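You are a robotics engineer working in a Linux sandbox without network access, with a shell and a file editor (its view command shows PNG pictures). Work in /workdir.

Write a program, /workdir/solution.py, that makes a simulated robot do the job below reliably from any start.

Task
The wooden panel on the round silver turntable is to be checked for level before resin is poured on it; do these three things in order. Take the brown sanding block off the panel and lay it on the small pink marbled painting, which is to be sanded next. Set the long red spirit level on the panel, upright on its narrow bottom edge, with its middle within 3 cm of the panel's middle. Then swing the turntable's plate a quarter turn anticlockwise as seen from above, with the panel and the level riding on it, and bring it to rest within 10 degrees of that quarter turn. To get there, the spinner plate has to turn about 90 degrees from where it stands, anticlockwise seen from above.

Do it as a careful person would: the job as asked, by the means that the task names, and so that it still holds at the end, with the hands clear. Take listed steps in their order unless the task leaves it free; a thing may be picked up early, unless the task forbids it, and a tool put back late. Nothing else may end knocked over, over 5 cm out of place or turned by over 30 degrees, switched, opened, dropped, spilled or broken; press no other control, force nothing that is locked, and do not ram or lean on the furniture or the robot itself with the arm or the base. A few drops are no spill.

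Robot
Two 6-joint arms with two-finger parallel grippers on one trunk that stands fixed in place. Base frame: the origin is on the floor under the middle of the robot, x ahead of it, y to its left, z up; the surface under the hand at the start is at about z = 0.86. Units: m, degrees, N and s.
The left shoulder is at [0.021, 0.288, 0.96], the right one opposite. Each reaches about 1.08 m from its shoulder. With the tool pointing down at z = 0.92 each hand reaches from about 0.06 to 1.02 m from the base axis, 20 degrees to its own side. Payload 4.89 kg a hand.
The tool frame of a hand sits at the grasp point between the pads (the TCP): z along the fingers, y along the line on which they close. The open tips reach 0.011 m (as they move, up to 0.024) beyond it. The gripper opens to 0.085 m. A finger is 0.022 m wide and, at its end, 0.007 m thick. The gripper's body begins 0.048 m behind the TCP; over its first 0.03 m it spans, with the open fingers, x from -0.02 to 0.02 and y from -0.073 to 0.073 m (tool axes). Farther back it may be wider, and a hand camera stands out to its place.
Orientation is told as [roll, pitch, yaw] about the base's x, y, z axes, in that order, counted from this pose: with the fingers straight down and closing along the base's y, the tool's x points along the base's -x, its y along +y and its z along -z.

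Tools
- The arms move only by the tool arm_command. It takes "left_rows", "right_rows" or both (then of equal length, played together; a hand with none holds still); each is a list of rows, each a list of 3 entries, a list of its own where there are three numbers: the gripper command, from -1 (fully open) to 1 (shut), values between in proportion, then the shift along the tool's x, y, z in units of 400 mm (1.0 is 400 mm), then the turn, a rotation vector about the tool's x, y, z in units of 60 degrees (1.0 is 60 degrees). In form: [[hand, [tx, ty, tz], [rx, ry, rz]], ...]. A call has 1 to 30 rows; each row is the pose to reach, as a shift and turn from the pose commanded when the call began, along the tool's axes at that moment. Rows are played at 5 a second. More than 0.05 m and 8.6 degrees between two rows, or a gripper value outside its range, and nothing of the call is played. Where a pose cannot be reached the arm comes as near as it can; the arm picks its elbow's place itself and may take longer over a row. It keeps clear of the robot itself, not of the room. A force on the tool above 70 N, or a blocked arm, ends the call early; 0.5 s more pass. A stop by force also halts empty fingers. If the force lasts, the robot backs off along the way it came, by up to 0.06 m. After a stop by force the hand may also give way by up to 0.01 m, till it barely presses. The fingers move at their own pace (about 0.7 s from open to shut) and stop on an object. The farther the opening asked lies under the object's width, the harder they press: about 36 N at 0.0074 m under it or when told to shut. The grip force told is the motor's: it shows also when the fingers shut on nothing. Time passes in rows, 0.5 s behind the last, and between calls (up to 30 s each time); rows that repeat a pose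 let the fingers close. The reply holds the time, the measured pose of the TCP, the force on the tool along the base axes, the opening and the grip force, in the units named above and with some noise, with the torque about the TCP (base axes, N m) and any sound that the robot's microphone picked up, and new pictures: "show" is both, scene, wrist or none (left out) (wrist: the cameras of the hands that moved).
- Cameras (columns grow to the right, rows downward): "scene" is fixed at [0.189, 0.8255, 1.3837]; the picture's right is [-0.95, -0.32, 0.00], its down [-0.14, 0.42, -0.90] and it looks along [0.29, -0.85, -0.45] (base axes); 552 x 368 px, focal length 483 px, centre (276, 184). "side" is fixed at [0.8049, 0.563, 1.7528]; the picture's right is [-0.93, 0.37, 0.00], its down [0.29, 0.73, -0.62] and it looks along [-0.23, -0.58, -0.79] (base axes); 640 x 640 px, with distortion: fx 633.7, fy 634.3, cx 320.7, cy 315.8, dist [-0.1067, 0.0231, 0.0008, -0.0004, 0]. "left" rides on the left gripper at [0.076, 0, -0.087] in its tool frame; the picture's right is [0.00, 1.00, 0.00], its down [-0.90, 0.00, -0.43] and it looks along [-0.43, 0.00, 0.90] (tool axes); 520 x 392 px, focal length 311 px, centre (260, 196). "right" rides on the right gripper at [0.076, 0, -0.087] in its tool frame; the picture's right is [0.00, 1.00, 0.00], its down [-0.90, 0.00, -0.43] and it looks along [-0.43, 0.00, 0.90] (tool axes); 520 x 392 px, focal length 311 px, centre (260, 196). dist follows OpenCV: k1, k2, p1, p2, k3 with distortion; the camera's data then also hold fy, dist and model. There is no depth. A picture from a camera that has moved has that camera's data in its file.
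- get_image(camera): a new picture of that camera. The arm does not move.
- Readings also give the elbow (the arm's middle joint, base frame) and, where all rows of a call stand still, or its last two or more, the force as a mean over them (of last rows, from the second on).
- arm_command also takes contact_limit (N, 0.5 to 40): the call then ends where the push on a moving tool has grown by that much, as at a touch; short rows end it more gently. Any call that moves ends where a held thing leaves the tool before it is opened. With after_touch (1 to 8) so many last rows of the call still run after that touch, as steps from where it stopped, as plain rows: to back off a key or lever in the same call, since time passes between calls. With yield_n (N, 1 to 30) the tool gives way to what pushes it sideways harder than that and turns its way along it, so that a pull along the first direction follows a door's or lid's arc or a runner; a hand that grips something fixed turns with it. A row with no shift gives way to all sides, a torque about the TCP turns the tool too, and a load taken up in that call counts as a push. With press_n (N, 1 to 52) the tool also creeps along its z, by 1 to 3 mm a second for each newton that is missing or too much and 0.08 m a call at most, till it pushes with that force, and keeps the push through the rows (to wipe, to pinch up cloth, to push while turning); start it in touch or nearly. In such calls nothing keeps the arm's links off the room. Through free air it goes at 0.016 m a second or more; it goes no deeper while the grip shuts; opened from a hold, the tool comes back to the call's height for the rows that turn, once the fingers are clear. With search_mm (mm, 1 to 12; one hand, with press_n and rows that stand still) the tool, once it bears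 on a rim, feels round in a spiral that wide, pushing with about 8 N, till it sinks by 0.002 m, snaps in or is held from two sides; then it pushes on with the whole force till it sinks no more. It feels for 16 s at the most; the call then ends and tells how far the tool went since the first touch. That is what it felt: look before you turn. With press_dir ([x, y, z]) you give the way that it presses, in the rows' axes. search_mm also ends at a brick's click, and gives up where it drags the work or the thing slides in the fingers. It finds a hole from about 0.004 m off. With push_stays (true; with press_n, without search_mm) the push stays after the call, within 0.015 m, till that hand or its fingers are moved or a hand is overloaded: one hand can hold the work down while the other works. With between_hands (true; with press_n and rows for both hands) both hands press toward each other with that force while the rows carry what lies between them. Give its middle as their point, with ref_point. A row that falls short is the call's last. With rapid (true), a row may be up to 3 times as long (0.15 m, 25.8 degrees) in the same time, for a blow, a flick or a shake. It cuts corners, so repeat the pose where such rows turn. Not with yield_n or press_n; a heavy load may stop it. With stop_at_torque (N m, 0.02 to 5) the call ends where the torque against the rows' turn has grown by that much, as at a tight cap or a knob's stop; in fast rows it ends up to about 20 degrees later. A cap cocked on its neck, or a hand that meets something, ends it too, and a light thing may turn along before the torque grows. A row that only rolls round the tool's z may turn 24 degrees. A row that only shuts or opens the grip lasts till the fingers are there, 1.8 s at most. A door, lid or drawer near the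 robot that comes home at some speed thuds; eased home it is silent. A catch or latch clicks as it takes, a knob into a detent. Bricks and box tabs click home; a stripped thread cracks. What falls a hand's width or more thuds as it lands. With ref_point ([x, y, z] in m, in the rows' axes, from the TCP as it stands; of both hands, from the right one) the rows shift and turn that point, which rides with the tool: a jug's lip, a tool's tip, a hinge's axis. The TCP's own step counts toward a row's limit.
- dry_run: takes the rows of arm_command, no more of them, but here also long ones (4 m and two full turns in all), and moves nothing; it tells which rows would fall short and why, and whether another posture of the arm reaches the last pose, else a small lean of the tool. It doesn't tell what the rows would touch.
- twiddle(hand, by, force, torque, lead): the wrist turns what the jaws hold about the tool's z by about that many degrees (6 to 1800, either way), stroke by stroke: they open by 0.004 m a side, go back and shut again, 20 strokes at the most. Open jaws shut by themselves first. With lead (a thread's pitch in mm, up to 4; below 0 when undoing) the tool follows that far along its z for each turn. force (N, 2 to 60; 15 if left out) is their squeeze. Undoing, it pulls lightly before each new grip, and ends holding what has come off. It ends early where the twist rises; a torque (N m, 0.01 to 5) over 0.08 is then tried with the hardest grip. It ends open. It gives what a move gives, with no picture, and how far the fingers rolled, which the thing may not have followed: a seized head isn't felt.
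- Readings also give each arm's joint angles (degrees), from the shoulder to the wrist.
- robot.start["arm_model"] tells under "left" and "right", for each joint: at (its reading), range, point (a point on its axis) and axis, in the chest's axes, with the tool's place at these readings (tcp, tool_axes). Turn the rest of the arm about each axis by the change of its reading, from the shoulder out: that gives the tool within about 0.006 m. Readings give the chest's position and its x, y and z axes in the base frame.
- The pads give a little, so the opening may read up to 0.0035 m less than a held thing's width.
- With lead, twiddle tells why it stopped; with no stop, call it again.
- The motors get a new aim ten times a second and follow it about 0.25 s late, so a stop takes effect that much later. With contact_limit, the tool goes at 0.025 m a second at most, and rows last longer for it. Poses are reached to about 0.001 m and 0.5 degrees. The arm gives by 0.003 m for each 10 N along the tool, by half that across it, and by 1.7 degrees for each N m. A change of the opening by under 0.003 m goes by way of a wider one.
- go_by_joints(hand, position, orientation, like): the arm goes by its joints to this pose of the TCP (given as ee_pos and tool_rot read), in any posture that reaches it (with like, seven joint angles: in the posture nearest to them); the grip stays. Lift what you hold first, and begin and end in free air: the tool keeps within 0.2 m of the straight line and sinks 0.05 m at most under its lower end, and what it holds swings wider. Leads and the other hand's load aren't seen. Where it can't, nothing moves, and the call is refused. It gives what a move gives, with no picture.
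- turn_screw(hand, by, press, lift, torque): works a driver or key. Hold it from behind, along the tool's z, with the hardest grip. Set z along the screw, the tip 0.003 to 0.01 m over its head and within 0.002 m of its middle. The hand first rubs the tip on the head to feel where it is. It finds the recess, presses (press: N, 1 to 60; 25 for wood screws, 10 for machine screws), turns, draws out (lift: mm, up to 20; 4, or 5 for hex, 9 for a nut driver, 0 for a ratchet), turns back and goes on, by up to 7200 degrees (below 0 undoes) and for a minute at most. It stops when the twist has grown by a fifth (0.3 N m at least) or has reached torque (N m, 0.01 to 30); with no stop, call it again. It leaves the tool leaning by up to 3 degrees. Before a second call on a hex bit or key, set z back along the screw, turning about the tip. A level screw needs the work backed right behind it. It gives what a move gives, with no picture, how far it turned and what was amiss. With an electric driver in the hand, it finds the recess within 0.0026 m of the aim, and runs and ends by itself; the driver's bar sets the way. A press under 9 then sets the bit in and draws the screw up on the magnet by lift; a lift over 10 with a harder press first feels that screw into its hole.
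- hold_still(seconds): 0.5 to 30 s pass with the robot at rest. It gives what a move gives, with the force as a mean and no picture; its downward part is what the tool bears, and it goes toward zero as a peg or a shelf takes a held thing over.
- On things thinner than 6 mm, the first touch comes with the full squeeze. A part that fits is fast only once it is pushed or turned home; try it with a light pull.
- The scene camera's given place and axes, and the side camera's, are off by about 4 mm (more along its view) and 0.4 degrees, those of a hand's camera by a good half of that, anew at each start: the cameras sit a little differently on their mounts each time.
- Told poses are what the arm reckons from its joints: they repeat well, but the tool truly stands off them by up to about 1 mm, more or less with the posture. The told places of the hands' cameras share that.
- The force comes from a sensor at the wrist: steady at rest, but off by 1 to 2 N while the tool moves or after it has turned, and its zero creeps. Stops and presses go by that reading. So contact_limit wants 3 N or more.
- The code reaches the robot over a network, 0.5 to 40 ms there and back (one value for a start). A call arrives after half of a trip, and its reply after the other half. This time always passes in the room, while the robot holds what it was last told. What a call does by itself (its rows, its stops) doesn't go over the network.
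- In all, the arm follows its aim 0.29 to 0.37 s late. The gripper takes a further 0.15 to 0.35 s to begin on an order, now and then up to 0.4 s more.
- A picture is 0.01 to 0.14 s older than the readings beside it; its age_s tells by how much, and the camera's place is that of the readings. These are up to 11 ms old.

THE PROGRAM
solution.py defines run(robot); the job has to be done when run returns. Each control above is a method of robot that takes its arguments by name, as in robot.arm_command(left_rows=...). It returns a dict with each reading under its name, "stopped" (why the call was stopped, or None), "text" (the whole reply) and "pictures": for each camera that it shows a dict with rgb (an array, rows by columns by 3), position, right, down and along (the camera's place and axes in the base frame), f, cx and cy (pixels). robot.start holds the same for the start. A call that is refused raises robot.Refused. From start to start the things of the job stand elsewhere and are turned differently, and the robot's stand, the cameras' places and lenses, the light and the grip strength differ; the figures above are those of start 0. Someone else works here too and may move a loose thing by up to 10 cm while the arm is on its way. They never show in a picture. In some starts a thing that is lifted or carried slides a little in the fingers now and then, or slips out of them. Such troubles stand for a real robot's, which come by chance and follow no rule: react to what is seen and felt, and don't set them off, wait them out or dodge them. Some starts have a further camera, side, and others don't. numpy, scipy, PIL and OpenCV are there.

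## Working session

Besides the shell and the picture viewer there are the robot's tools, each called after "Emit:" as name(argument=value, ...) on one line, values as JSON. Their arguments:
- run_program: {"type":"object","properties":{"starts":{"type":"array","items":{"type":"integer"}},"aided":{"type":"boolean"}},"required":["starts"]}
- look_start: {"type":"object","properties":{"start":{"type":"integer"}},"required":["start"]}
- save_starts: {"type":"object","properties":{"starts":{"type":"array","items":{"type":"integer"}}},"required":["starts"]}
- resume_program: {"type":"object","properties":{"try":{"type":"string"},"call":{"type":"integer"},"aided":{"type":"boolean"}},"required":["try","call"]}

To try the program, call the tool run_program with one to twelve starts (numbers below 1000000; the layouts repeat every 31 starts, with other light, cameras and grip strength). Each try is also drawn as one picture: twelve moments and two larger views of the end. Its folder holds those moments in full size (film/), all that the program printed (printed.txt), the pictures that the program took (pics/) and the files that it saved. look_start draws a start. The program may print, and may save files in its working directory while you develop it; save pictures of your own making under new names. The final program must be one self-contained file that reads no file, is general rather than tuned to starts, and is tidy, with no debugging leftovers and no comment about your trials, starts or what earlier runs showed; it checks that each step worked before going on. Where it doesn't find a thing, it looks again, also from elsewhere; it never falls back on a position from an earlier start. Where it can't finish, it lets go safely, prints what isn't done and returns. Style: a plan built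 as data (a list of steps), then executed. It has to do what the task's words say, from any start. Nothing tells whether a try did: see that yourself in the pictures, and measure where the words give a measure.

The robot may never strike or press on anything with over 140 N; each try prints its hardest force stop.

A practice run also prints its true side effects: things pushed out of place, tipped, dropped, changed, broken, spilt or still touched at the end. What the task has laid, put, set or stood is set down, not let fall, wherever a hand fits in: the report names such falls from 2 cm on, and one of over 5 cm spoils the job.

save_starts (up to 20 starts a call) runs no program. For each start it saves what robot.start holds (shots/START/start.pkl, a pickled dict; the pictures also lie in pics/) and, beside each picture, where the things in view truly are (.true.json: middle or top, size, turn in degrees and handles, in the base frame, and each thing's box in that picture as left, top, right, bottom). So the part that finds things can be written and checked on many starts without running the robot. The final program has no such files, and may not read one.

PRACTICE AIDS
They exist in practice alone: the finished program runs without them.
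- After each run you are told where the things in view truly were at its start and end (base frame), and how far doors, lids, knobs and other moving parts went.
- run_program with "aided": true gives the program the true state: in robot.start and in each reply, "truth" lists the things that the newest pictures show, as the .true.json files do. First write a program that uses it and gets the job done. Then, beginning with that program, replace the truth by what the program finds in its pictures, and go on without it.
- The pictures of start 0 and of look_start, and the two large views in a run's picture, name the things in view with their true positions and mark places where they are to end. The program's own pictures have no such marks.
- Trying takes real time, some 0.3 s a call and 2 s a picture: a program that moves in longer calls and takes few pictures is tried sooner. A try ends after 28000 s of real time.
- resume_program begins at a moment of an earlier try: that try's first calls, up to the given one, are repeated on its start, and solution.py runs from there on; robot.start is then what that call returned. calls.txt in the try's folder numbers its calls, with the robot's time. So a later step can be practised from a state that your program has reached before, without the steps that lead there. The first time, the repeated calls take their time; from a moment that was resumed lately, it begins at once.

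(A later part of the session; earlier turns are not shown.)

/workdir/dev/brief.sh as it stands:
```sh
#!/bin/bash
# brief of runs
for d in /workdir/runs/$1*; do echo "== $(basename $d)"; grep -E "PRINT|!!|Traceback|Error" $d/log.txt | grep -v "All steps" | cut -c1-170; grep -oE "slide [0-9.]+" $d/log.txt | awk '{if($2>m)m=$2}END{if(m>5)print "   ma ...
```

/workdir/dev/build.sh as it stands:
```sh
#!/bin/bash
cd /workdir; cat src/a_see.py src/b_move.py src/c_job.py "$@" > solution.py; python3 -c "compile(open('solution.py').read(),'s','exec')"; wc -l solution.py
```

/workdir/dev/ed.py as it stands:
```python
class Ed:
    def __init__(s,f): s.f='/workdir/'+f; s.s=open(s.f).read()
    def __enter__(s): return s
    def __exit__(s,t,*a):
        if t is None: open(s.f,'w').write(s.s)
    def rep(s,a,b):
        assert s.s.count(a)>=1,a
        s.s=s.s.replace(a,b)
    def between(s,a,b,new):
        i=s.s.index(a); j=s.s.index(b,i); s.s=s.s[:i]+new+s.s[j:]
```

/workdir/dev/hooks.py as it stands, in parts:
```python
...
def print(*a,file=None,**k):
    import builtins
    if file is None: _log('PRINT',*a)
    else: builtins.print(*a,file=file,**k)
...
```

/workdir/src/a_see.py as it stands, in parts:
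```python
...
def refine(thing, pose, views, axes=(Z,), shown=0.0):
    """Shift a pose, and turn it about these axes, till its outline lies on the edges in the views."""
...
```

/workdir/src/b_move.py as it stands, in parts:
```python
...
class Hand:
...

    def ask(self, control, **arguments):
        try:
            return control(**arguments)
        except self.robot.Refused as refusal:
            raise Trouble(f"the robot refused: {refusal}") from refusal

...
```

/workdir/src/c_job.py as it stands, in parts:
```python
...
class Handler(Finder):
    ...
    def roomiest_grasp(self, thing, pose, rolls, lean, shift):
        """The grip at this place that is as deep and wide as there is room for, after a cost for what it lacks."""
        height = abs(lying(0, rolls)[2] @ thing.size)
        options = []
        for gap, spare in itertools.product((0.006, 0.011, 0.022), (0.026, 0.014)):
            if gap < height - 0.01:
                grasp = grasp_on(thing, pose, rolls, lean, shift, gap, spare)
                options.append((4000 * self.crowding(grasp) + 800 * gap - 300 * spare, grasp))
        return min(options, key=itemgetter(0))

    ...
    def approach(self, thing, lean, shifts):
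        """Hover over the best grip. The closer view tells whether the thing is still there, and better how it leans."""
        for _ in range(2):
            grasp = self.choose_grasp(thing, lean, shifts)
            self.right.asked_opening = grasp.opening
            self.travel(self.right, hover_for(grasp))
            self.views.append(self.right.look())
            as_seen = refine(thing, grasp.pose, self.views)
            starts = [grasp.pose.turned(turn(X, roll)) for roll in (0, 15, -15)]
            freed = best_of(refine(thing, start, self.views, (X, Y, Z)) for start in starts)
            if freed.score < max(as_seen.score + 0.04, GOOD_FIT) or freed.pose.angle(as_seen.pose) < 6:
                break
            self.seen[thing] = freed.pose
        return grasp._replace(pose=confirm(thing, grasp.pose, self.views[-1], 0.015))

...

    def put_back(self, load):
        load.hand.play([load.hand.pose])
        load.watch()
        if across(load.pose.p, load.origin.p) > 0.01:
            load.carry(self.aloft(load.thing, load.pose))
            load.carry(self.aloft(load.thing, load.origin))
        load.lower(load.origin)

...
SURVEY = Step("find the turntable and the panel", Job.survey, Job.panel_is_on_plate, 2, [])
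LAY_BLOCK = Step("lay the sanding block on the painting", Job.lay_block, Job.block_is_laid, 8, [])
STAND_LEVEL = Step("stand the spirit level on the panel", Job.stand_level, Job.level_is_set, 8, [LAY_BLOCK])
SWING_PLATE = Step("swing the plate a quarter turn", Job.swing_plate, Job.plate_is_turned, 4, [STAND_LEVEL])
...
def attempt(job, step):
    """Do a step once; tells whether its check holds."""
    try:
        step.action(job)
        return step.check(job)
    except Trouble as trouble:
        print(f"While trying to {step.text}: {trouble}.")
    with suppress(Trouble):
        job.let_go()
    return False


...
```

Emit:
run_program(starts=[31010,62011,93012,124013,155014,186015,217016,248017,279018,310019,341003,372007], aided=true)

```text
start 31010: the program ran to its end; ended at 170 s after 122 calls; force stops 0; side effects: none; picture: runs/011_start31010/film.png
truly, at the start (base frame, m): sanding block middle [0.65, -0.19, 0.957], turned -90.0 degrees; small painting middle [0.652, 0.134, 0.869], turned -91.0 degrees; spirit level middle [0.455, 0.071, 0.886], turned -90.0 degrees; wood panel middle [0.65, -0.19, 0.933], turned -160.0 degrees; spinner plate middle [0.65, -0.19, 0.918], turned to 0.0 degrees (shut 0.0, open 360.0); bottle warmer dial middle [0.541, 0.338, 0.891], turned to 0.0 degrees (shut 0.0, open 90.0); bottle warmer middle [0.63, 0.4, 0.902], turned -90.0 degrees; bottle warmer plug middle [0.888, 0.31, 1.03], turned -90.0 degrees; paint spinner middle [0.65, -0.19, 0.885], turned -160.0 degrees; bottle warmer cord middle [0.826, 0.33, 0.894]; masking tape middle [0.51, -0.47, 0.872], turned -90.0 degrees; charm mould middle [0.455, 0.52, 0.869], turned -90.0 degrees; ultraviolet lamp key middle [0.6, 0.66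, 0.958], slid to -0.0 (shut 0.0, open 0.003)
truly, at the end (base frame, m): sanding block middle [0.65, 0.135, 0.893], turned -137.0 degrees; small painting middle [0.652, 0.134, 0.869], turned -91.0 degrees; spirit level middle [0.649, -0.189, 0.968], turned -74.0 degrees; wood panel middle [0.65, -0.19, 0.933], turned -73.0 degrees; spinner plate middle [0.65, -0.19, 0.918], turned to 86.6 degrees (shut 0.0, open 360.0); masking tape middle [0.51, -0.47, 0.872], turned -90.0 degrees; paint spinner middle [0.65, -0.19, 0.885], turned -160.0 degrees
truly, parts that move: spinner plate turns from 0 (shut) to 360 (open) degrees: 0 at the start, -0.1 to 86.6 on the way, 86.6 at the end; bottle warmer dial turns from 0 (shut) to 90 (open) degrees: 0 at the start, 0 to 0 on the way, 0 at the end; ultraviolet lamp key slides from 0 (shut) to 3 (open) mm: -0 at the start, -0 to -0 on the way, -0 at the end

start 62011: the program ran to its end; ended at 182 s after 127 calls; force stops 0; side effects: none; picture: runs/011_start62011/film.png
truly, at the start (base frame, m): sanding block middle [0.6, -0.19, 0.957], turned -90.0 degrees; small painting middle [0.577, 0.113, 0.869], turned -68.0 degrees; spirit level middle [0.395, 0.112, 0.886], turned -90.0 degrees; wood panel middle [0.6, -0.19, 0.933], turned -160.0 degrees; spinner plate middle [0.6, -0.19, 0.918], turned to 0.0 degrees (shut 0.0, open 360.0); paint spinner middle [0.6, -0.19, 0.885], turned -160.0 degrees; bottle warmer dial middle [0.491, 0.338, 0.891], turned to 0.0 degrees (shut 0.0, open 90.0); masking tape middle [0.46, -0.47, 0.872], turned -90.0 degrees; bottle warmer middle [0.58, 0.4, 0.902], turned -90.0 degrees; bottle warmer plug middle [0.838, 0.31, 1.03], turned -90.0 degrees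; bottle warmer cord middle [0.776, 0.33, 0.894]; charm mould middle [0.405, 0.52, 0.869], turned -90.0 degrees
truly, at the end (base frame, m): sanding block middle [0.579, 0.111, 0.893], turned -134.0 degrees; small painting middle [0.577, 0.113, 0.869], turned -68.0 degrees; spirit level middle [0.602, -0.187, 0.968], turned -69.0 degrees; wood panel middle [0.6, -0.19, 0.933], turned -69.0 degrees; spinner plate middle [0.6, -0.19, 0.918], turned to 91.0 degrees (shut 0.0, open 360.0); masking tape middle [0.46, -0.47, 0.872], turned -90.0 degrees; paint spinner middle [0.6, -0.19, 0.885], turned -160.0 degrees
truly, parts that move: spinner plate turns from 0 (shut) to 360 (open) degrees: 0 at the start, -0.1 to 91 on the way, 91 at the end; bottle warmer dial turns from 0 (shut) to 90 (open) degrees: 0 at the start, 0 to 0 on the way, 0 at the end

start 93012: the program ran to its end; ended at 178 s after 133 calls; force stops 0; side effects: none; picture: runs/011_start93012/film.png
truly, at the start (base frame, m): sanding block middle [0.65, -0.24, 0.957], turned -90.0 degrees; small painting middle [0.763, 0.048, 0.869], turned -2.0 degrees; spirit level middle [0.515, 0.158, 0.886], turned -90.0 degrees; wood panel middle [0.65, -0.24, 0.933], turned -160.0 degrees; spinner plate middle [0.65, -0.24, 0.918], turned to 0.0 degrees (shut 0.0, open 360.0); bottle warmer middle [0.63, 0.35, 0.902], turned -90.0 degrees; bottle warmer dial middle [0.541, 0.288, 0.891], turned to 0.0 degrees (shut 0.0, open 90.0); bottle warmer plug middle [0.888, 0.26, 1.03], turned -90.0 degrees; paint spinner middle [0.65, -0.24, 0.885], turned -160.0 degrees; bottle warmer cord middle [0.826, 0.28, 0.894]; masking tape middle [0.51, -0.52, 0.872], turned -90.0 degrees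; charm mould middle [0.455, 0.47, 0.869], turned -90.0 degrees; ultraviolet lamp key middle [0.6, 0.61, 0.958], slid to -0.0 (shut 0.0, open 0.003)
truly, at the end (base frame, m): sanding block middle [0.762, 0.047, 0.893], turned -146.0 degrees; small painting middle [0.763, 0.048, 0.869], turned -2.0 degrees; spirit level middle [0.651, -0.236, 0.968], turned -71.0 degrees; wood panel middle [0.65, -0.24, 0.933], turned -72.0 degrees; spinner plate middle [0.65, -0.24, 0.918], turned to 88.4 degrees (shut 0.0, open 360.0); masking tape middle [0.51, -0.52, 0.872], turned -90.0 degrees; paint spinner middle [0.65, -0.24, 0.885], turned -160.0 degrees
truly, parts that move: spinner plate turns from 0 (shut) to 360 (open) degrees: 0 at the start, -0.1 to 88.4 on the way, 88.4 at the end; bottle warmer dial turns from 0 (shut) to 90 (open) degrees: 0 at the start, 0 to 0 on the way, 0 at the end; ultraviolet lamp key slides from 0 (shut) to 3 (open) mm: -0 at the start, -0 to -0 on the way, -0 at the end

start 124013: the program ran to its end; ended at 460 s after 326 calls; force stops 0; side effects: none; picture: runs/011_start124013/film.png
truly, at the start (base frame, m): sanding block middle [0.6, -0.14, 0.957], turned -90.0 degrees; small painting middle [0.686, 0.174, 0.869], turned 48.0 degrees; spirit level middle [0.4, 0.173, 0.886], turned -90.0 degrees; wood panel middle [0.6, -0.14, 0.933], turned -160.0 degrees; spinner plate middle [0.6, -0.14, 0.918], turned to 0.0 degrees (shut 0.0, open 360.0); paint spinner middle [0.6, -0.14, 0.885], turned -160.0 degrees; bottle warmer dial middle [0.491, 0.388, 0.891], turned to 0.0 degrees (shut 0.0, open 90.0); masking tape middle [0.46, -0.42, 0.872], turned -90.0 degrees; bottle warmer plug middle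 [0.838, 0.36, 1.03], turned -90.0 degrees; bottle warmer middle [0.58, 0.45, 0.902], turned -90.0 degrees; bottle warmer cord middle [0.776, 0.38, 0.894]
truly, at the end (base frame, m): sanding block middle [0.687, 0.172, 0.893], turned -136.0 degrees; small painting middle [0.686, 0.174, 0.869], turned 48.0 degrees; spirit level middle [0.602, -0.136, 0.968], turned -68.0 degrees; wood panel middle [0.6, -0.14, 0.933], turned -68.0 degrees; spinner plate middle [0.6, -0.14, 0.918], turned to 91.7 degrees (shut 0.0, open 360.0); masking tape middle [0.46, -0.42, 0.872], turned -90.0 degrees; paint spinner middle [0.6, -0.14, 0.885], turned -160.0 degrees
truly, parts that move: spinner plate turns from 0 (shut) to 360 (open) degrees: 0 at the start, -0.2 to 91.8 on the way, 91.7 at the end; bottle warmer dial turns from 0 (shut) to 90 (open) degrees: 0 at the start, 0 to 0 on the way, 0 at the end

start 155014: the program ran to its end; ended at 204 s after 147 calls; force stops 0; side effects: none; picture: runs/011_start155014/film.png
truly, at the start (base frame, m): sanding block middle [0.65, -0.19, 0.957], turned -90.0 degrees; small painting middle [0.613, 0.065, 0.869], turned 85.0 degrees; spirit level middle [0.457, 0.006, 0.886], turned -90.0 degrees; wood panel middle [0.65, -0.19, 0.933], turned -160.0 degrees; spinner plate middle [0.65, -0.19, 0.918], turned to 0.0 degrees (shut 0.0, open 360.0); bottle warmer dial middle [0.541, 0.338, 0.891], turned to 0.0 degrees (shut 0.0, open 90.0); paint spinner middle [0.65, -0.19, 0.885], turned -160.0 degrees; bottle warmer middle [0.63, 0.4, 0.902], turned -90.0 degrees; bottle warmer plug middle [0.888, 0.31, 1.03], turned -90.0 degrees; masking tape middle [0.51, -0.47, 0.872], turned -90.0 degrees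; bottle warmer cord middle [0.826, 0.33, 0.894]
truly, at the end (base frame, m): sanding block middle [0.611, 0.066, 0.893], turned -138.0 degrees; small painting middle [0.613, 0.065, 0.869], turned 85.0 degrees; spirit level middle [0.648, -0.187, 0.968], turned -71.0 degrees; wood panel middle [0.65, -0.19, 0.933], turned -71.0 degrees; spinner plate middle [0.65, -0.19, 0.918], turned to 89.0 degrees (shut 0.0, open 360.0); masking tape middle [0.51, -0.47, 0.872], turned -90.0 degrees; paint spinner middle [0.65, -0.19, 0.885], turned -160.0 degrees
truly, parts that move: spinner plate turns from 0 (shut) to 360 (open) degrees: 0 at the start, -0.1 to 89 on the way, 89 at the end; bottle warmer dial turns from 0 (shut) to 90 (open) degrees: 0 at the start, 0 to 0 on the way, 0 at the end

start 186015: the program ran to its end; ended at 166 s after 120 calls; force stops 0; side effects: none; picture: runs/011_start186015/film.png
truly, at the start (base frame, m): sanding block middle [0.65, -0.19, 0.957], turned -90.0 degrees; small painting middle [0.654, 0.107, 0.869], turned -25.0 degrees; spirit level middle [0.433, 0.179, 0.886], turned -90.0 degrees; wood panel middle [0.65, -0.19, 0.933], turned -160.0 degrees; spinner plate middle [0.65, -0.19, 0.918], turned to 0.0 degrees (shut 0.0, open 360.0); paint spinner middle [0.65, -0.19, 0.885], turned -160.0 degrees; masking tape middle [0.51, -0.47, 0.872], turned -90.0 degrees; bottle warmer dial middle [0.541, 0.338, 0.891], turned to 0.0 degrees (shut 0.0, open 90.0); bottle warmer middle [0.63, 0.4, 0.902], turned -90.0 degrees; bottle warmer plug middle [0.888, 0.31, 1.03], turned -90.0 degrees; bottle warmer cord middle [0.826, 0.33, 0.894]
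truly, at the end (base frame, m): sanding block middle [0.653, 0.107, 0.893], turned -138.0 degrees; small painting middle [0.654, 0.107, 0.869], turned -25.0 degrees; spirit level middle [0.65, -0.187, 0.968], turned -71.0 degrees; wood panel middle [0.65, -0.19, 0.933], turned -71.0 degrees; spinner plate middle [0.65, -0.19, 0.918], turned to 89.3 degrees (shut 0.0, open 360.0); masking tape middle [0.51, -0.47, 0.872], turned -90.0 degrees; paint spinner middle [0.65, -0.19, 0.885], turned -160.0 degrees
truly, parts that move: spinner plate turns from 0 (shut) to 360 (open) degrees: 0 at the start, 0 to 89.3 on the way, 89.3 at the end; bottle warmer dial turns from 0 (shut) to 90 (open) degrees: 0 at the start, 0 to 0 on the way, 0 at the end

start 217016: the program ran to its end; ended at 179 s after 132 calls; force stops 0; side effects: none; picture: runs/011_start217016/film.png
truly, at the start (base frame, m): sanding block middle [0.6, -0.14, 0.957], turned -90.0 degrees; small painting middle [0.673, 0.232, 0.869], turned -91.0 degrees; spirit level middle [0.378, 0.12, 0.886], turned -90.0 degrees; wood panel middle [0.6, -0.14, 0.933], turned -160.0 degrees; spinner plate middle [0.6, -0.14, 0.918], turned to 0.0 degrees (shut 0.0, open 360.0); bottle warmer plug middle [0.838, 0.36, 1.03], turned -90.0 degrees; bottle warmer dial middle [0.491, 0.388, 0.891], turned to 0.0 degrees (shut 0.0, open 90.0); bottle warmer middle [0.58, 0.45, 0.902], turned -90.0 degrees; paint spinner middle [0.6, -0.14, 0.885], turned -160.0 degrees; bottle warmer cord middle [0.776, 0.38, 0.894]; masking tape middle [0.46, -0.42, 0.872], turned -90.0 degrees; charm mould middle [0.405, 0.57, 0.869], turned -90.0 degrees
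truly, at the end (base frame, m): sanding block middle [0.673, 0.23, 0.893], turned -133.0 degrees; small painting middle [0.673, 0.232, 0.869], turned -91.0 degrees; spirit level middle [0.601, -0.136, 0.968], turned -69.0 degrees; wood panel middle [0.6, -0.14, 0.933], turned -69.0 degrees; spinner plate middle [0.6, -0.14, 0.918], turned to 90.6 degrees (shut 0.0, open 360.0); masking tape middle [0.46, -0.42, 0.872], turned -90.0 degrees; paint spinner middle [0.6, -0.14, 0.885], turned -160.0 degrees
truly, parts that move: spinner plate turns from 0 (shut) to 360 (open) degrees: 0 at the start, -0.1 to 90.6 on the way, 90.6 at the end; bottle warmer dial turns from 0 (shut) to 90 (open) degrees: 0 at the start, 0 to 0 on the way, 0 at the end

start 248017: the program ran to its end; ended at 218 s after 157 calls; force stops 0; side effects: none; picture: runs/011_start248017/film.png
truly, at the start (base frame, m): sanding block middle [0.65, -0.19, 0.957], turned -90.0 degrees; small painting middle [0.639, 0.103, 0.869], turned 30.0 degrees; spirit level middle [0.444, 0.18, 0.886], turned -90.0 degrees; wood panel middle [0.65, -0.19, 0.933], turned -160.0 degrees; spinner plate middle [0.65, -0.19, 0.918], turned to 0.0 degrees (shut 0.0, open 360.0); bottle warmer dial middle [0.541, 0.338, 0.891], turned to 0.0 degrees (shut 0.0, open 90.0); bottle warmer middle [0.63, 0.4, 0.902], turned -90.0 degrees; paint spinner middle [0.65, -0.19, 0.885], turned -160.0 degrees; bottle warmer plug middle [0.888, 0.31, 1.03], turned -90.0 degrees; masking tape middle [0.51, -0.47, 0.872], turned -90.0 degrees; bottle warmer cord middle [0.826, 0.33, 0.894]; charm mould middle [0.455, 0.52, 0.869], turned -90.0 degrees
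truly, at the end (base frame, m): sanding block middle [0.638, 0.102, 0.893], turned -138.0 degrees; small painting middle [0.639, 0.103, 0.869], turned 30.0 degrees; spirit level middle [0.651, -0.187, 0.968], turned -69.0 degrees; wood panel middle [0.65, -0.19, 0.933], turned -69.0 degrees; spinner plate middle [0.65, -0.19, 0.918], turned to 90.7 degrees (shut 0.0, open 360.0); masking tape middle [0.51, -0.47, 0.872], turned -90.0 degrees; paint spinner middle [0.65, -0.19, 0.885], turned -160.0 degrees
truly, parts that move: spinner plate turns from 0 (shut) to 360 (open) degrees: 0 at the start, -0.1 to 90.8 on the way, 90.7 at the end; bottle warmer dial turns from 0 (shut) to 90 (open) degrees: 0 at the start, 0 to 0 on the way, 0 at the end

start 279018: the program ran to its end; ended at 170 s after 126 calls; force stops 0; side effects: none; picture: runs/011_start279018/film.png
truly, at the start (base frame, m): sanding block middle [0.7, -0.24, 0.957], turned -90.0 degrees; small painting middle [0.786, 0.066, 0.869], turned 31.0 degrees; spirit level middle [0.542, 0.177, 0.886], turned -90.0 degrees; wood panel middle [0.7, -0.24, 0.933], turned -160.0 degrees; spinner plate middle [0.7, -0.24, 0.918], turned to 0.0 degrees (shut 0.0, open 360.0); bottle warmer dial middle [0.591, 0.288, 0.891], turned to 0.0 degrees (shut 0.0, open 90.0); bottle warmer middle [0.68, 0.35, 0.902], turned -90.0 degrees; paint spinner middle [0.7, -0.24, 0.885], turned -160.0 degrees; masking tape middle [0.56, -0.52, 0.872], turned -90.0 degrees; charm mould middle [0.505, 0.47, 0.869], turned -90.0 degrees; bottle warmer plug middle [0.938, 0.26, 1.03], turned -90.0 degrees; bottle warmer cord middle [0.876, 0.28, 0.894]
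truly, at the end (base frame, m): sanding block middle [0.785, 0.068, 0.893], turned -146.0 degrees; small painting middle [0.786, 0.066, 0.869], turned 31.0 degrees; spirit level middle [0.699, -0.237, 0.968], turned -71.0 degrees; wood panel middle [0.7, -0.24, 0.933], turned -71.0 degrees; spinner plate middle [0.7, -0.24, 0.918], turned to 88.8 degrees (shut 0.0, open 360.0); masking tape middle [0.56, -0.52, 0.872], turned -90.0 degrees; paint spinner middle [0.7, -0.24, 0.885], turned -160.0 degrees
truly, parts that move: spinner plate turns from 0 (shut) to 360 (open) degrees: 0 at the start, -0.2 to 88.8 on the way, 88.8 at the end; bottle warmer dial turns from 0 (shut) to 90 (open) degrees: 0 at the start, 0 to 0 on the way, 0 at the end; ultraviolet lamp key slides from 0 (shut) to 3 (open) mm: -0 at the start, -0 to -0 on the way, -0 at the end

start 310019: the program ran to its end; ended at 171 s after 125 calls; force stops 0; side effects: none; picture: runs/011_start310019/film.png
truly, at the start (base frame, m): sanding block middle [0.65, -0.19, 0.957], turned -90.0 degrees; small painting middle [0.739, 0.083, 0.869], turned 88.0 degrees; spirit level middle [0.501, 0.184, 0.886], turned -90.0 degrees; wood panel middle [0.65, -0.19, 0.933], turned -160.0 degrees; spinner plate middle [0.65, -0.19, 0.918], turned to 0.0 degrees (shut 0.0, open 360.0); paint spinner middle [0.65, -0.19, 0.885], turned -160.0 degrees; bottle warmer dial middle [0.541, 0.338, 0.891], turned to 0.0 degrees (shut 0.0, open 90.0); masking tape middle [0.51, -0.47, 0.872], turned -90.0 degrees; bottle warmer middle [0.63, 0.4, 0.902], turned -90.0 degrees; bottle warmer plug middle [0.888, 0.31, 1.03], turned -90.0 degrees; bottle warmer cord middle [0.826, 0.33,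 0.894]
truly, at the end (base frame, m): sanding block middle [0.738, 0.082, 0.893], turned -144.0 degrees; small painting middle [0.739, 0.083, 0.869], turned 88.0 degrees; spirit level middle [0.653, -0.188, 0.968], turned -73.0 degrees; wood panel middle [0.65, -0.19, 0.933], turned -73.0 degrees; spinner plate middle [0.65, -0.19, 0.918], turned to 87.4 degrees (shut 0.0, open 360.0); masking tape middle [0.51, -0.47, 0.872], turned -90.0 degrees; paint spinner middle [0.65, -0.19, 0.885], turned -160.0 degrees
truly, parts that move: spinner plate turns from 0 (shut) to 360 (open) degrees: 0 at the start, 0 to 87.4 on the way, 87.4 at the end; bottle warmer dial turns from 0 (shut) to 90 (open) degrees: 0 at the start, 0 to 0 on the way, 0 at the end

start 341003: the program ran to its end; ended at 176 s after 128 calls; force stops 0; side effects: none; picture: runs/011_start341003/film.png
truly, at the start (base frame, m): sanding block middle [0.7, -0.24, 0.957], turned -90.0 degrees; small painting middle [0.794, 0.131, 0.869], turned -178.0 degrees; spirit level middle [0.518, 0.115, 0.886], turned -90.0 degrees; wood panel middle [0.7, -0.24, 0.933], turned -160.0 degrees; spinner plate middle [0.7, -0.24, 0.918], turned to 0.0 degrees (shut 0.0, open 360.0); paint spinner middle [0.7, -0.24, 0.885], turned -160.0 degrees; bottle warmer dial middle [0.591, 0.288, 0.891], turned to 0.0 degrees (shut 0.0, open 90.0); bottle warmer middle [0.68, 0.35, 0.902], turned -90.0 degrees; masking tape middle [0.56, -0.52, 0.872], turned -90.0 degrees
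truly, at the end (base frame, m): sanding block middle [0.793, 0.132, 0.893], turned -143.0 degrees; small painting middle [0.794, 0.131, 0.869], turned -177.0 degrees; spirit level middle [0.699, -0.237, 0.968], turned -72.0 degrees; wood panel middle [0.7, -0.24, 0.933], turned -72.0 degrees; spinner plate middle [0.7, -0.24, 0.918], turned to 88.1 degrees (shut 0.0, open 360.0); masking tape middle [0.56, -0.52, 0.872], turned -90.0 degrees; paint spinner middle [0.7, -0.24, 0.885], turned -160.0 degrees
truly, parts that move: spinner plate turns from 0 (shut) to 360 (open) degrees: 0 at the start, -0.1 to 88.1 on the way, 88.1 at the end; bottle warmer dial turns from 0 (shut) to 90 (open) degrees: 0 at the start, 0 to 0 on the way, 0 at the end

start 372007: the program ran to its end; ended at 219 s after 162 calls; force stops 0; side effects: none; picture: runs/011_start372007/film.png
truly, at the start (base frame, m): sanding block middle [0.65, -0.24, 0.957], turned -90.0 degrees; small painting middle [0.745, 0.047, 0.869], turned -13.0 degrees; spirit level middle [0.467, -0.032, 0.886], turned -90.0 degrees; wood panel middle [0.65, -0.24, 0.933], turned -160.0 degrees; spinner plate middle [0.65, -0.24, 0.918], turned to 0.0 degrees (shut 0.0, open 360.0); bottle warmer dial middle [0.541, 0.288, 0.891], turned to 0.0 degrees (shut 0.0, open 90.0); bottle warmer middle [0.63, 0.35, 0.902], turned -90.0 degrees; paint spinner middle [0.65, -0.24, 0.885], turned -160.0 degrees; masking tape middle [0.51, -0.52, 0.872], turned -90.0 degrees; bottle warmer plug middle [0.888, 0.26, 1.03], turned -90.0 degrees; bottle warmer cord middle [0.826, 0.28, 0.894]; charm mould middle [0.455, 0.47, 0.869], turned -90.0 degrees
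truly, at the end (base frame, m): sanding block middle [0.744, 0.047, 0.893], turned -146.0 degrees; small painting middle [0.745, 0.047, 0.869], turned -13.0 degrees; spirit level middle [0.65, -0.236, 0.968], turned -69.0 degrees; wood panel middle [0.65, -0.24, 0.933], turned -69.0 degrees; spinner plate middle [0.65, -0.24, 0.918], turned to 90.7 degrees (shut 0.0, open 360.0); masking tape middle [0.51, -0.52, 0.872], turned -90.0 degrees; paint spinner middle [0.65, -0.24, 0.885], turned -160.0 degrees
truly, parts that move: spinner plate turns from 0 (shut) to 360 (open) degrees: 0 at the start, -0.3 to 90.7 on the way, 90.7 at the end; bottle warmer dial turns from 0 (shut) to 90 (open) degrees: 0 at the start, 0 to 0 on the way, 0 at the end
```

```bash
cd /workdir && bash dev/brief.sh 011 | grep -v '!!' | sed -E 's/While trying to//'
```

```text
== 011_start124013
 72   85.4 PRINT  stand the spirit level on the panel: the spirit level has slid in the fingers.
110  137.9 PRINT  stand the spirit level on the panel: stopped in row 8 (right hand): the held thing left the tool; the commanded pose is now the measured 
143  183.0 PRINT  stand the spirit level on the panel: stopped in row 8 (right hand): the held thing left the tool; the commanded pose is now the measured 
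184  237.3 PRINT  stand the spirit level on the panel: stopped in row 8 (right hand): the held thing left the tool; the commanded pose is now the measured 
   max slide 40.2
== 011_start155014
 25   29.8 PRINT  lay the sanding block on the painting: the fingers met something on their way round the sanding block.
109  142.6  measure panel [35, 36]  y20.7 t0.0 score 0.57 ERR [-1, -2, -5] y0.7 truetilt 0
== 011_start186015
   max slide 10.7
== 011_start217016
 58   64.9  measure spirit level [19] None score 0.00 
== 011_start248017
 69   84.3 PRINT  stand the spirit level on the panel: the spirit level is not in the fingers.
   max slide 13.7
119  157.0  measure panel [39, 40]  y20.4 t0.0 score 0.57 ERR [0, 1, -2] y0.4 truetilt 0
== 011_start279018
== 011_start310019
== 011_start31010
== 011_start341003
   max slide 5.4
== 011_start372007
 71   85.2 PRINT  stand the spirit level on the panel: stopped in row 8 (right hand): the held thing left the tool; the commanded pose is now the measured 
   max slide 7.5
123  157.2  measure panel [39, 40]  y20.2 t0.0 score 0.57 ERR [1, 1, -3] y0.2 truetilt 0
== 011_start62011
== 011_start93012
 94  117.9  measure panel [31, 32]  y20.6 t0.0 score 0.56 ERR [1, -2, -2] y0.6 truetilt 0
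```

```bash
cd /workdir && awk '($1>=70 && $1<=81)' runs/011_start124013/log.txt | grep -v dry | cut -c1-150; grep -E "measure spir|roll_over|choose" runs/011_start124013/log.txt | cut -c1-135; python3 - <<'EOF'
import glob,re,collections,numpy as np
S=collections.defaultdict(list)
for f in glob.glob('/workdir/runs/01[01]*/log.txt'):
    for l in open(f):
        m=re.search(r'(measure|confirm) (.*?) \[.*score ([0-9.]+)',l)
        if m and float(m[3])>0: S[m[1]+' '+m[2]].append(float(m[3]))
        m=re.search(r'confirm spirit.*vial ([0-9.]+)',l)
        if m: S['vial'].append(float(m[1]))
for k,v in S.items(): print(k,len(v),np.percentile(v,[0,5,50]).round(2))
EOF
```

```text
 71   85.4    mv r 8 [0.4019, 0.1736, 1.0015] [0.2, -0.3, 90.0] F [-0.4, -0.8, -5.2] w 0.0219 32.5 []
 72   85.4 watch [24] slide 40.1 pitch 0.0 ERR [0, 1, -1] y0.0 truetilt 0
 72   85.4 PRINT While trying to stand the spirit level on the panel: the spirit level has slid in the fingers.
 73   86.3    mv r 1 [0.402, 0.1736, 1.0014] [0.2, -0.3, 90.0] F [-0.7, -0.4, -5.1] w 0.0219 32.4 []
 74   86.3 watch [25] slide 40.2 pitch 0.0 ERR [0, 1, -1] y0.0 truetilt 0
 75   89.6    mv r 13 [0.4023, 0.1744, 0.9426] [0.1, -0.3, 90.0] F [0.0, -0.3, -3.8] w 0.0219 32.6 []
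 76   89.6 watch [26] slide 38.4 pitch 0.0 ERR [1, 0, 1] y0.0 truetilt 0
 77   92.3    mv r 15 [0.4016, 0.1741, 0.9292] [0.2, -0.4, 90.0] F [0.3, -0.4, -3.4] w 0.0219 33.0 [('stopped in row 11 (right hand)', 'the force on t
 78   92.3 watch [27] slide 37.9 pitch 0.0 ERR [1, -1, 1] y0.0 truetilt 0
 78   92.3 lower True
 79   93.8    mv r 2 [0.4016, 0.1741, 0.9292] [0.2, -0.5, 90.0] F [0.4, -0.3, 0.4] w 0.0408 0.0 []
 80   95.8    mv r 7 [0.4021, 0.1739, 0.9994] [0.2, -0.5, 90.0] F [0.3, 0.4, -0.4] w 0.0408 0.1 []
 81   97.7    mv r 6 [0.4017, 0.1738, 1.0589] [0.2, -0.5, 90.0] F [0.5, 0.1, -0.5] w 0.0408 0.1 []
 21   20.2 choose_grasp [0.6027, -0.139, 0.957] y89.5 t0.0 tool [0.0, 0.0, 0.011] lean 10 open 0.085 crowd 0.0000
 60   66.5  measure spirit level [19, 20] [0.4022, 0.1708, 0.884] y89.9 t0.0 score 0.93 ERR [2, -2, -2] y-0.1 truetilt 0
 61   66.5 choose_grasp [0.4022, 0.1708, 0.886] y89.9 t0.0 tool [0.0, 0.0, 0.004] lean 0 open 0.048 crowd 0.0000
 99  120.3  measure spirit level [32, 33] [0.4043, 0.1707, 0.8831] y89.8 t0.0 score 0.94 ERR [3, -2, -3] y-0.2 truetilt 0
100  120.3 choose_grasp [0.4043, 0.1707, 0.886] y89.8 t0.0 tool [0.0, 0.0, 0.004] lean 0 open 0.048 crowd 0.0000
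132  165.3  measure spirit level [41, 42] [0.4044, 0.171, 0.8838] y90.2 t0.0 score 0.93 ERR [2, -1, -2] y0.2 truetilt 0
133  165.3 choose_grasp [0.4044, 0.171, 0.886] y90.2 t0.0 tool [0.0, 0.0, 0.004] lean 0 open 0.048 crowd 0.0000
165  210.2  measure spirit level [50, 51] [0.4197, 0.1707, 0.8692] y91.2 t90.0 score 0.93 ERR [3, -1, -2] y0.2 truetilt 90
173  218.3  measure spirit level [52, 53, 54] [0.4194, 0.1711, 0.8701] y91.1 t90.0 score 0.86 ERR [2, -1, -1] y0.1 truetilt 90
174  218.3 choose_grasp [0.4194, 0.1711, 0.871] y-88.9 t90.0 tool [-0.03, -0.015, 0.0] lean 0 open 1.078 crowd 0.0000
184  237.3 !! roll_over Trouble('stopped in row 8 (right hand): the held thing left the tool; the commanded pose is now the measured on
205  265.0  measure spirit level [62, 63] [0.4183, 0.1718, 0.8701] y89.8 t90.0 score 0.89 ERR [2, -2, -1] y-0.2 truetilt 90
214  273.9  measure spirit level [64, 65, 66] [0.4177, 0.1735, 0.8703] y89.7 t90.0 score 0.87 ERR [2, 0, -1] y-0.3 truetilt 90
215  273.9 choose_grasp [0.4177, 0.1735, 0.871] y-90.3 t90.0 tool [-0.03, -0.015, 0.0] lean 0 open 1.078 crowd 0.0000
256  352.1 roll_over 
261  358.6  measure spirit level [81, 82] [0.404, 0.1764, 0.8835] y-89.9 t0.2 score 0.93 ERR [3, -3, -3] y0.1 truetilt 0
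262  358.6 choose_grasp [0.404, 0.1764, 0.8867] y90.1 t0.2 tool [0.0, 0.0, 0.004] lean 0 open 0.048 crowd 0.0000
292  405.3  measure spirit level [92, 93] [0.6045, -0.1389, 0.9663] y19.6 t0.0 score 0.83 ERR [1, 3, -2] y-0.4 truetilt 0
304  419.6  measure spirit level [96, 97] [0.6052, -0.1437, 0.9665] y19.7 t0.0 score 0.94 ERR [1, -2, -1] y-0.3 truetilt 0
325  454.9  measure spirit level [101, 102] [0.6044, -0.1376, 0.9663] y111.5 t0.0 score 0.90 ERR [2, -2, -2] y-0.5 truetilt 0
measure plate 48 [0.8  0.86 0.91]
measure panel 155 [0.56 0.69 0.89]
measure painting 86 [0.82 0.86 0.91]
measure sanding block 87 [0.73 0.79 0.89]
confirm sanding block 58 [0.74 0.8  0.86]
measure spirit level 115 [0.65 0.83 0.92]
confirm spirit level 64 [0.91 0.94 0.98]
vial 64 [0.78 0.83 0.98]
confirm panel 48 [0.84 0.85 0.96]
```

```bash
cd /workdir && python3 - <<'EOF'
import re,sys
sys.path.insert(0,'dev')
from ed import Ed
with Ed('src/a_see.py') as e:
    e.s=re.sub(r'\bstarts\b','seeds',e.s); e.s=re.sub(r'\bstart\b','seed',e.s)
with Ed('src/c_job.py') as e:
    e.rep("starts = [grasp","seeds = [grasp"); e.rep("refine(thing, start, self.views, (X, Y, Z)) for start in starts","refine(thing, seed, self.views, (X, Y, Z)) for seed in seeds")
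    e.rep("Job.block_is_laid, 8,","Job.block_is_laid, 12,"); e.rep("Job.level_is_set, 8,","Job.level_is_set, 12,")
    e.rep('''"""The grip at this place that is as deep and wide as there is room for, after a cost for what it lacks."""''','''"""The grip at this place that is as deep and wide as there is room for, as a pair of its cost and itself."""''')
    e.rep('''    def put_back(self, load):
''','''    def put_back(self, load):
        """Lower a held thing to where it was picked up."""
''')
with Ed('src/b_move.py') as e:
    e.rep('''    def ask(self, control, **arguments):
''','''    def ask(self, control, **arguments):
        """Call one of the robot's controls; a refusal is a trouble like any other."""
''')
EOF
bash dev/build.sh; awk 'length>120{print FILENAME": "FNR": "length}' solution.py
python3 - <<'EOF'
import ast,re,collections
s=open('/workdir/solution.py').read(); t=ast.parse(s)
c=collections.Counter(re.findall(r'[A-Za-z_]\w*',s))
names=set()
for n in ast.walk(t):
    if isinstance(n,(ast.FunctionDef,ast.ClassDef)): names.add(n.name)
    if isinstance(n,ast.Name) and isinstance(n.ctx,ast.Store): names.add(n.id)
    if isinstance(n,ast.Attribute) and isinstance(n.ctx,ast.Store): names.add(n.attr)
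    if isinstance(n,ast.alias): names.add((n.asname or n.name))
print('once:',[n for n in names if c[n]<2])
for f in ast.walk(t):
    if isinstance(f,ast.FunctionDef):
        st={n.id for n in ast.walk(f) if isinstance(n,ast.Name) and isinstance(n.ctx,ast.Store)}|{a.arg for a in f.args.args}
        ld={n.id for n in ast.walk(f) if isinstance(n,ast.Name) and isinstance(n.ctx,ast.Load)}
        if st-ld-{'_'}: print(f.name,st-ld-{'_'})
import builtins
alld=names|{a.arg for n in ast.walk(t) if isinstance(n,ast.arguments) for a in n.args+[x for x in (n.vararg,n.kwarg) if x]}|set(dir(builtins))
print('undefined:',{n.id for n in ast.walk(t) if isinstance(n,ast.Name)}-alld)
EOF
grep -nE "truth|open\(|pickle|imwrite|print\(|trial|practice|debug|sleep" solution.py; sed -n '/^# -* the plan/,$p' solution.py
```

```text
1122 solution.py
once: ['__matmul__']
reach_round {'self'}
undefined: {'trouble', 'refusal'}
1090:        print(f"While trying to {step.text}: {trouble}.")
1118:            print("Not done: " + "; ".join(left.text for left in undone + PLAN[index + 1:]) + ".")
1122:    print("All steps are done and checked.")
# ---------------------------------------------------------------- the plan

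Step = namedtuple("Step", "text action check tries keeps")       # keeps: earlier steps that this one must leave done

SURVEY = Step("find the turntable and the panel", Job.survey, Job.panel_is_on_plate, 2, [])
LAY_BLOCK = Step("lay the sanding block on the painting", Job.lay_block, Job.block_is_laid, 12, [])
STAND_LEVEL = Step("stand the spirit level on the panel", Job.stand_level, Job.level_is_set, 12, [LAY_BLOCK])
SWING_PLATE = Step("swing the plate a quarter turn", Job.swing_plate, Job.plate_is_turned, 4, [STAND_LEVEL])
CLEAR_HANDS = Step("take the hands clear", Job.clear_hands, Job.hands_are_clear, 2, [])
PLAN = [SURVEY, LAY_BLOCK, STAND_LEVEL, SWING_PLATE, CLEAR_HANDS]


def attempt(job, step):
    """Do a step once; tells whether its check holds."""
    try:
        step.action(job)
        return step.check(job)
    except Trouble as trouble:
        print(f"While trying to {step.text}: {trouble}.")
    with suppress(Trouble):
        job.let_go()
    return False


def still_done(job, step):
    with suppress(Trouble):
        return step.check(job)
    return False


def achieve(job, step):
    """Do a step till its check holds, and mend the earlier steps that come undone. Gives the steps that stay undone."""
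    undone = []
    for _ in range(step.tries):
        done = attempt(job, step)
        undone = [earlier for earlier in step.keeps if not still_done(job, earlier)]
        if done:
            return [failed for earlier in undone for failed in achieve(job, earlier)]
        undone = [earlier for earlier in undone if not attempt(job, earlier)]
    return undone + [step]


def run(robot):
    job = Job(robot)
    for index, step in enumerate(PLAN):
        if undone := achieve(job, step):
            print("Not done: " + "; ".join(left.text for left in undone + PLAN[index + 1:]) + ".")
            with suppress(Trouble):
                job.let_go()
            return
    print("All steps are done and checked.")
```

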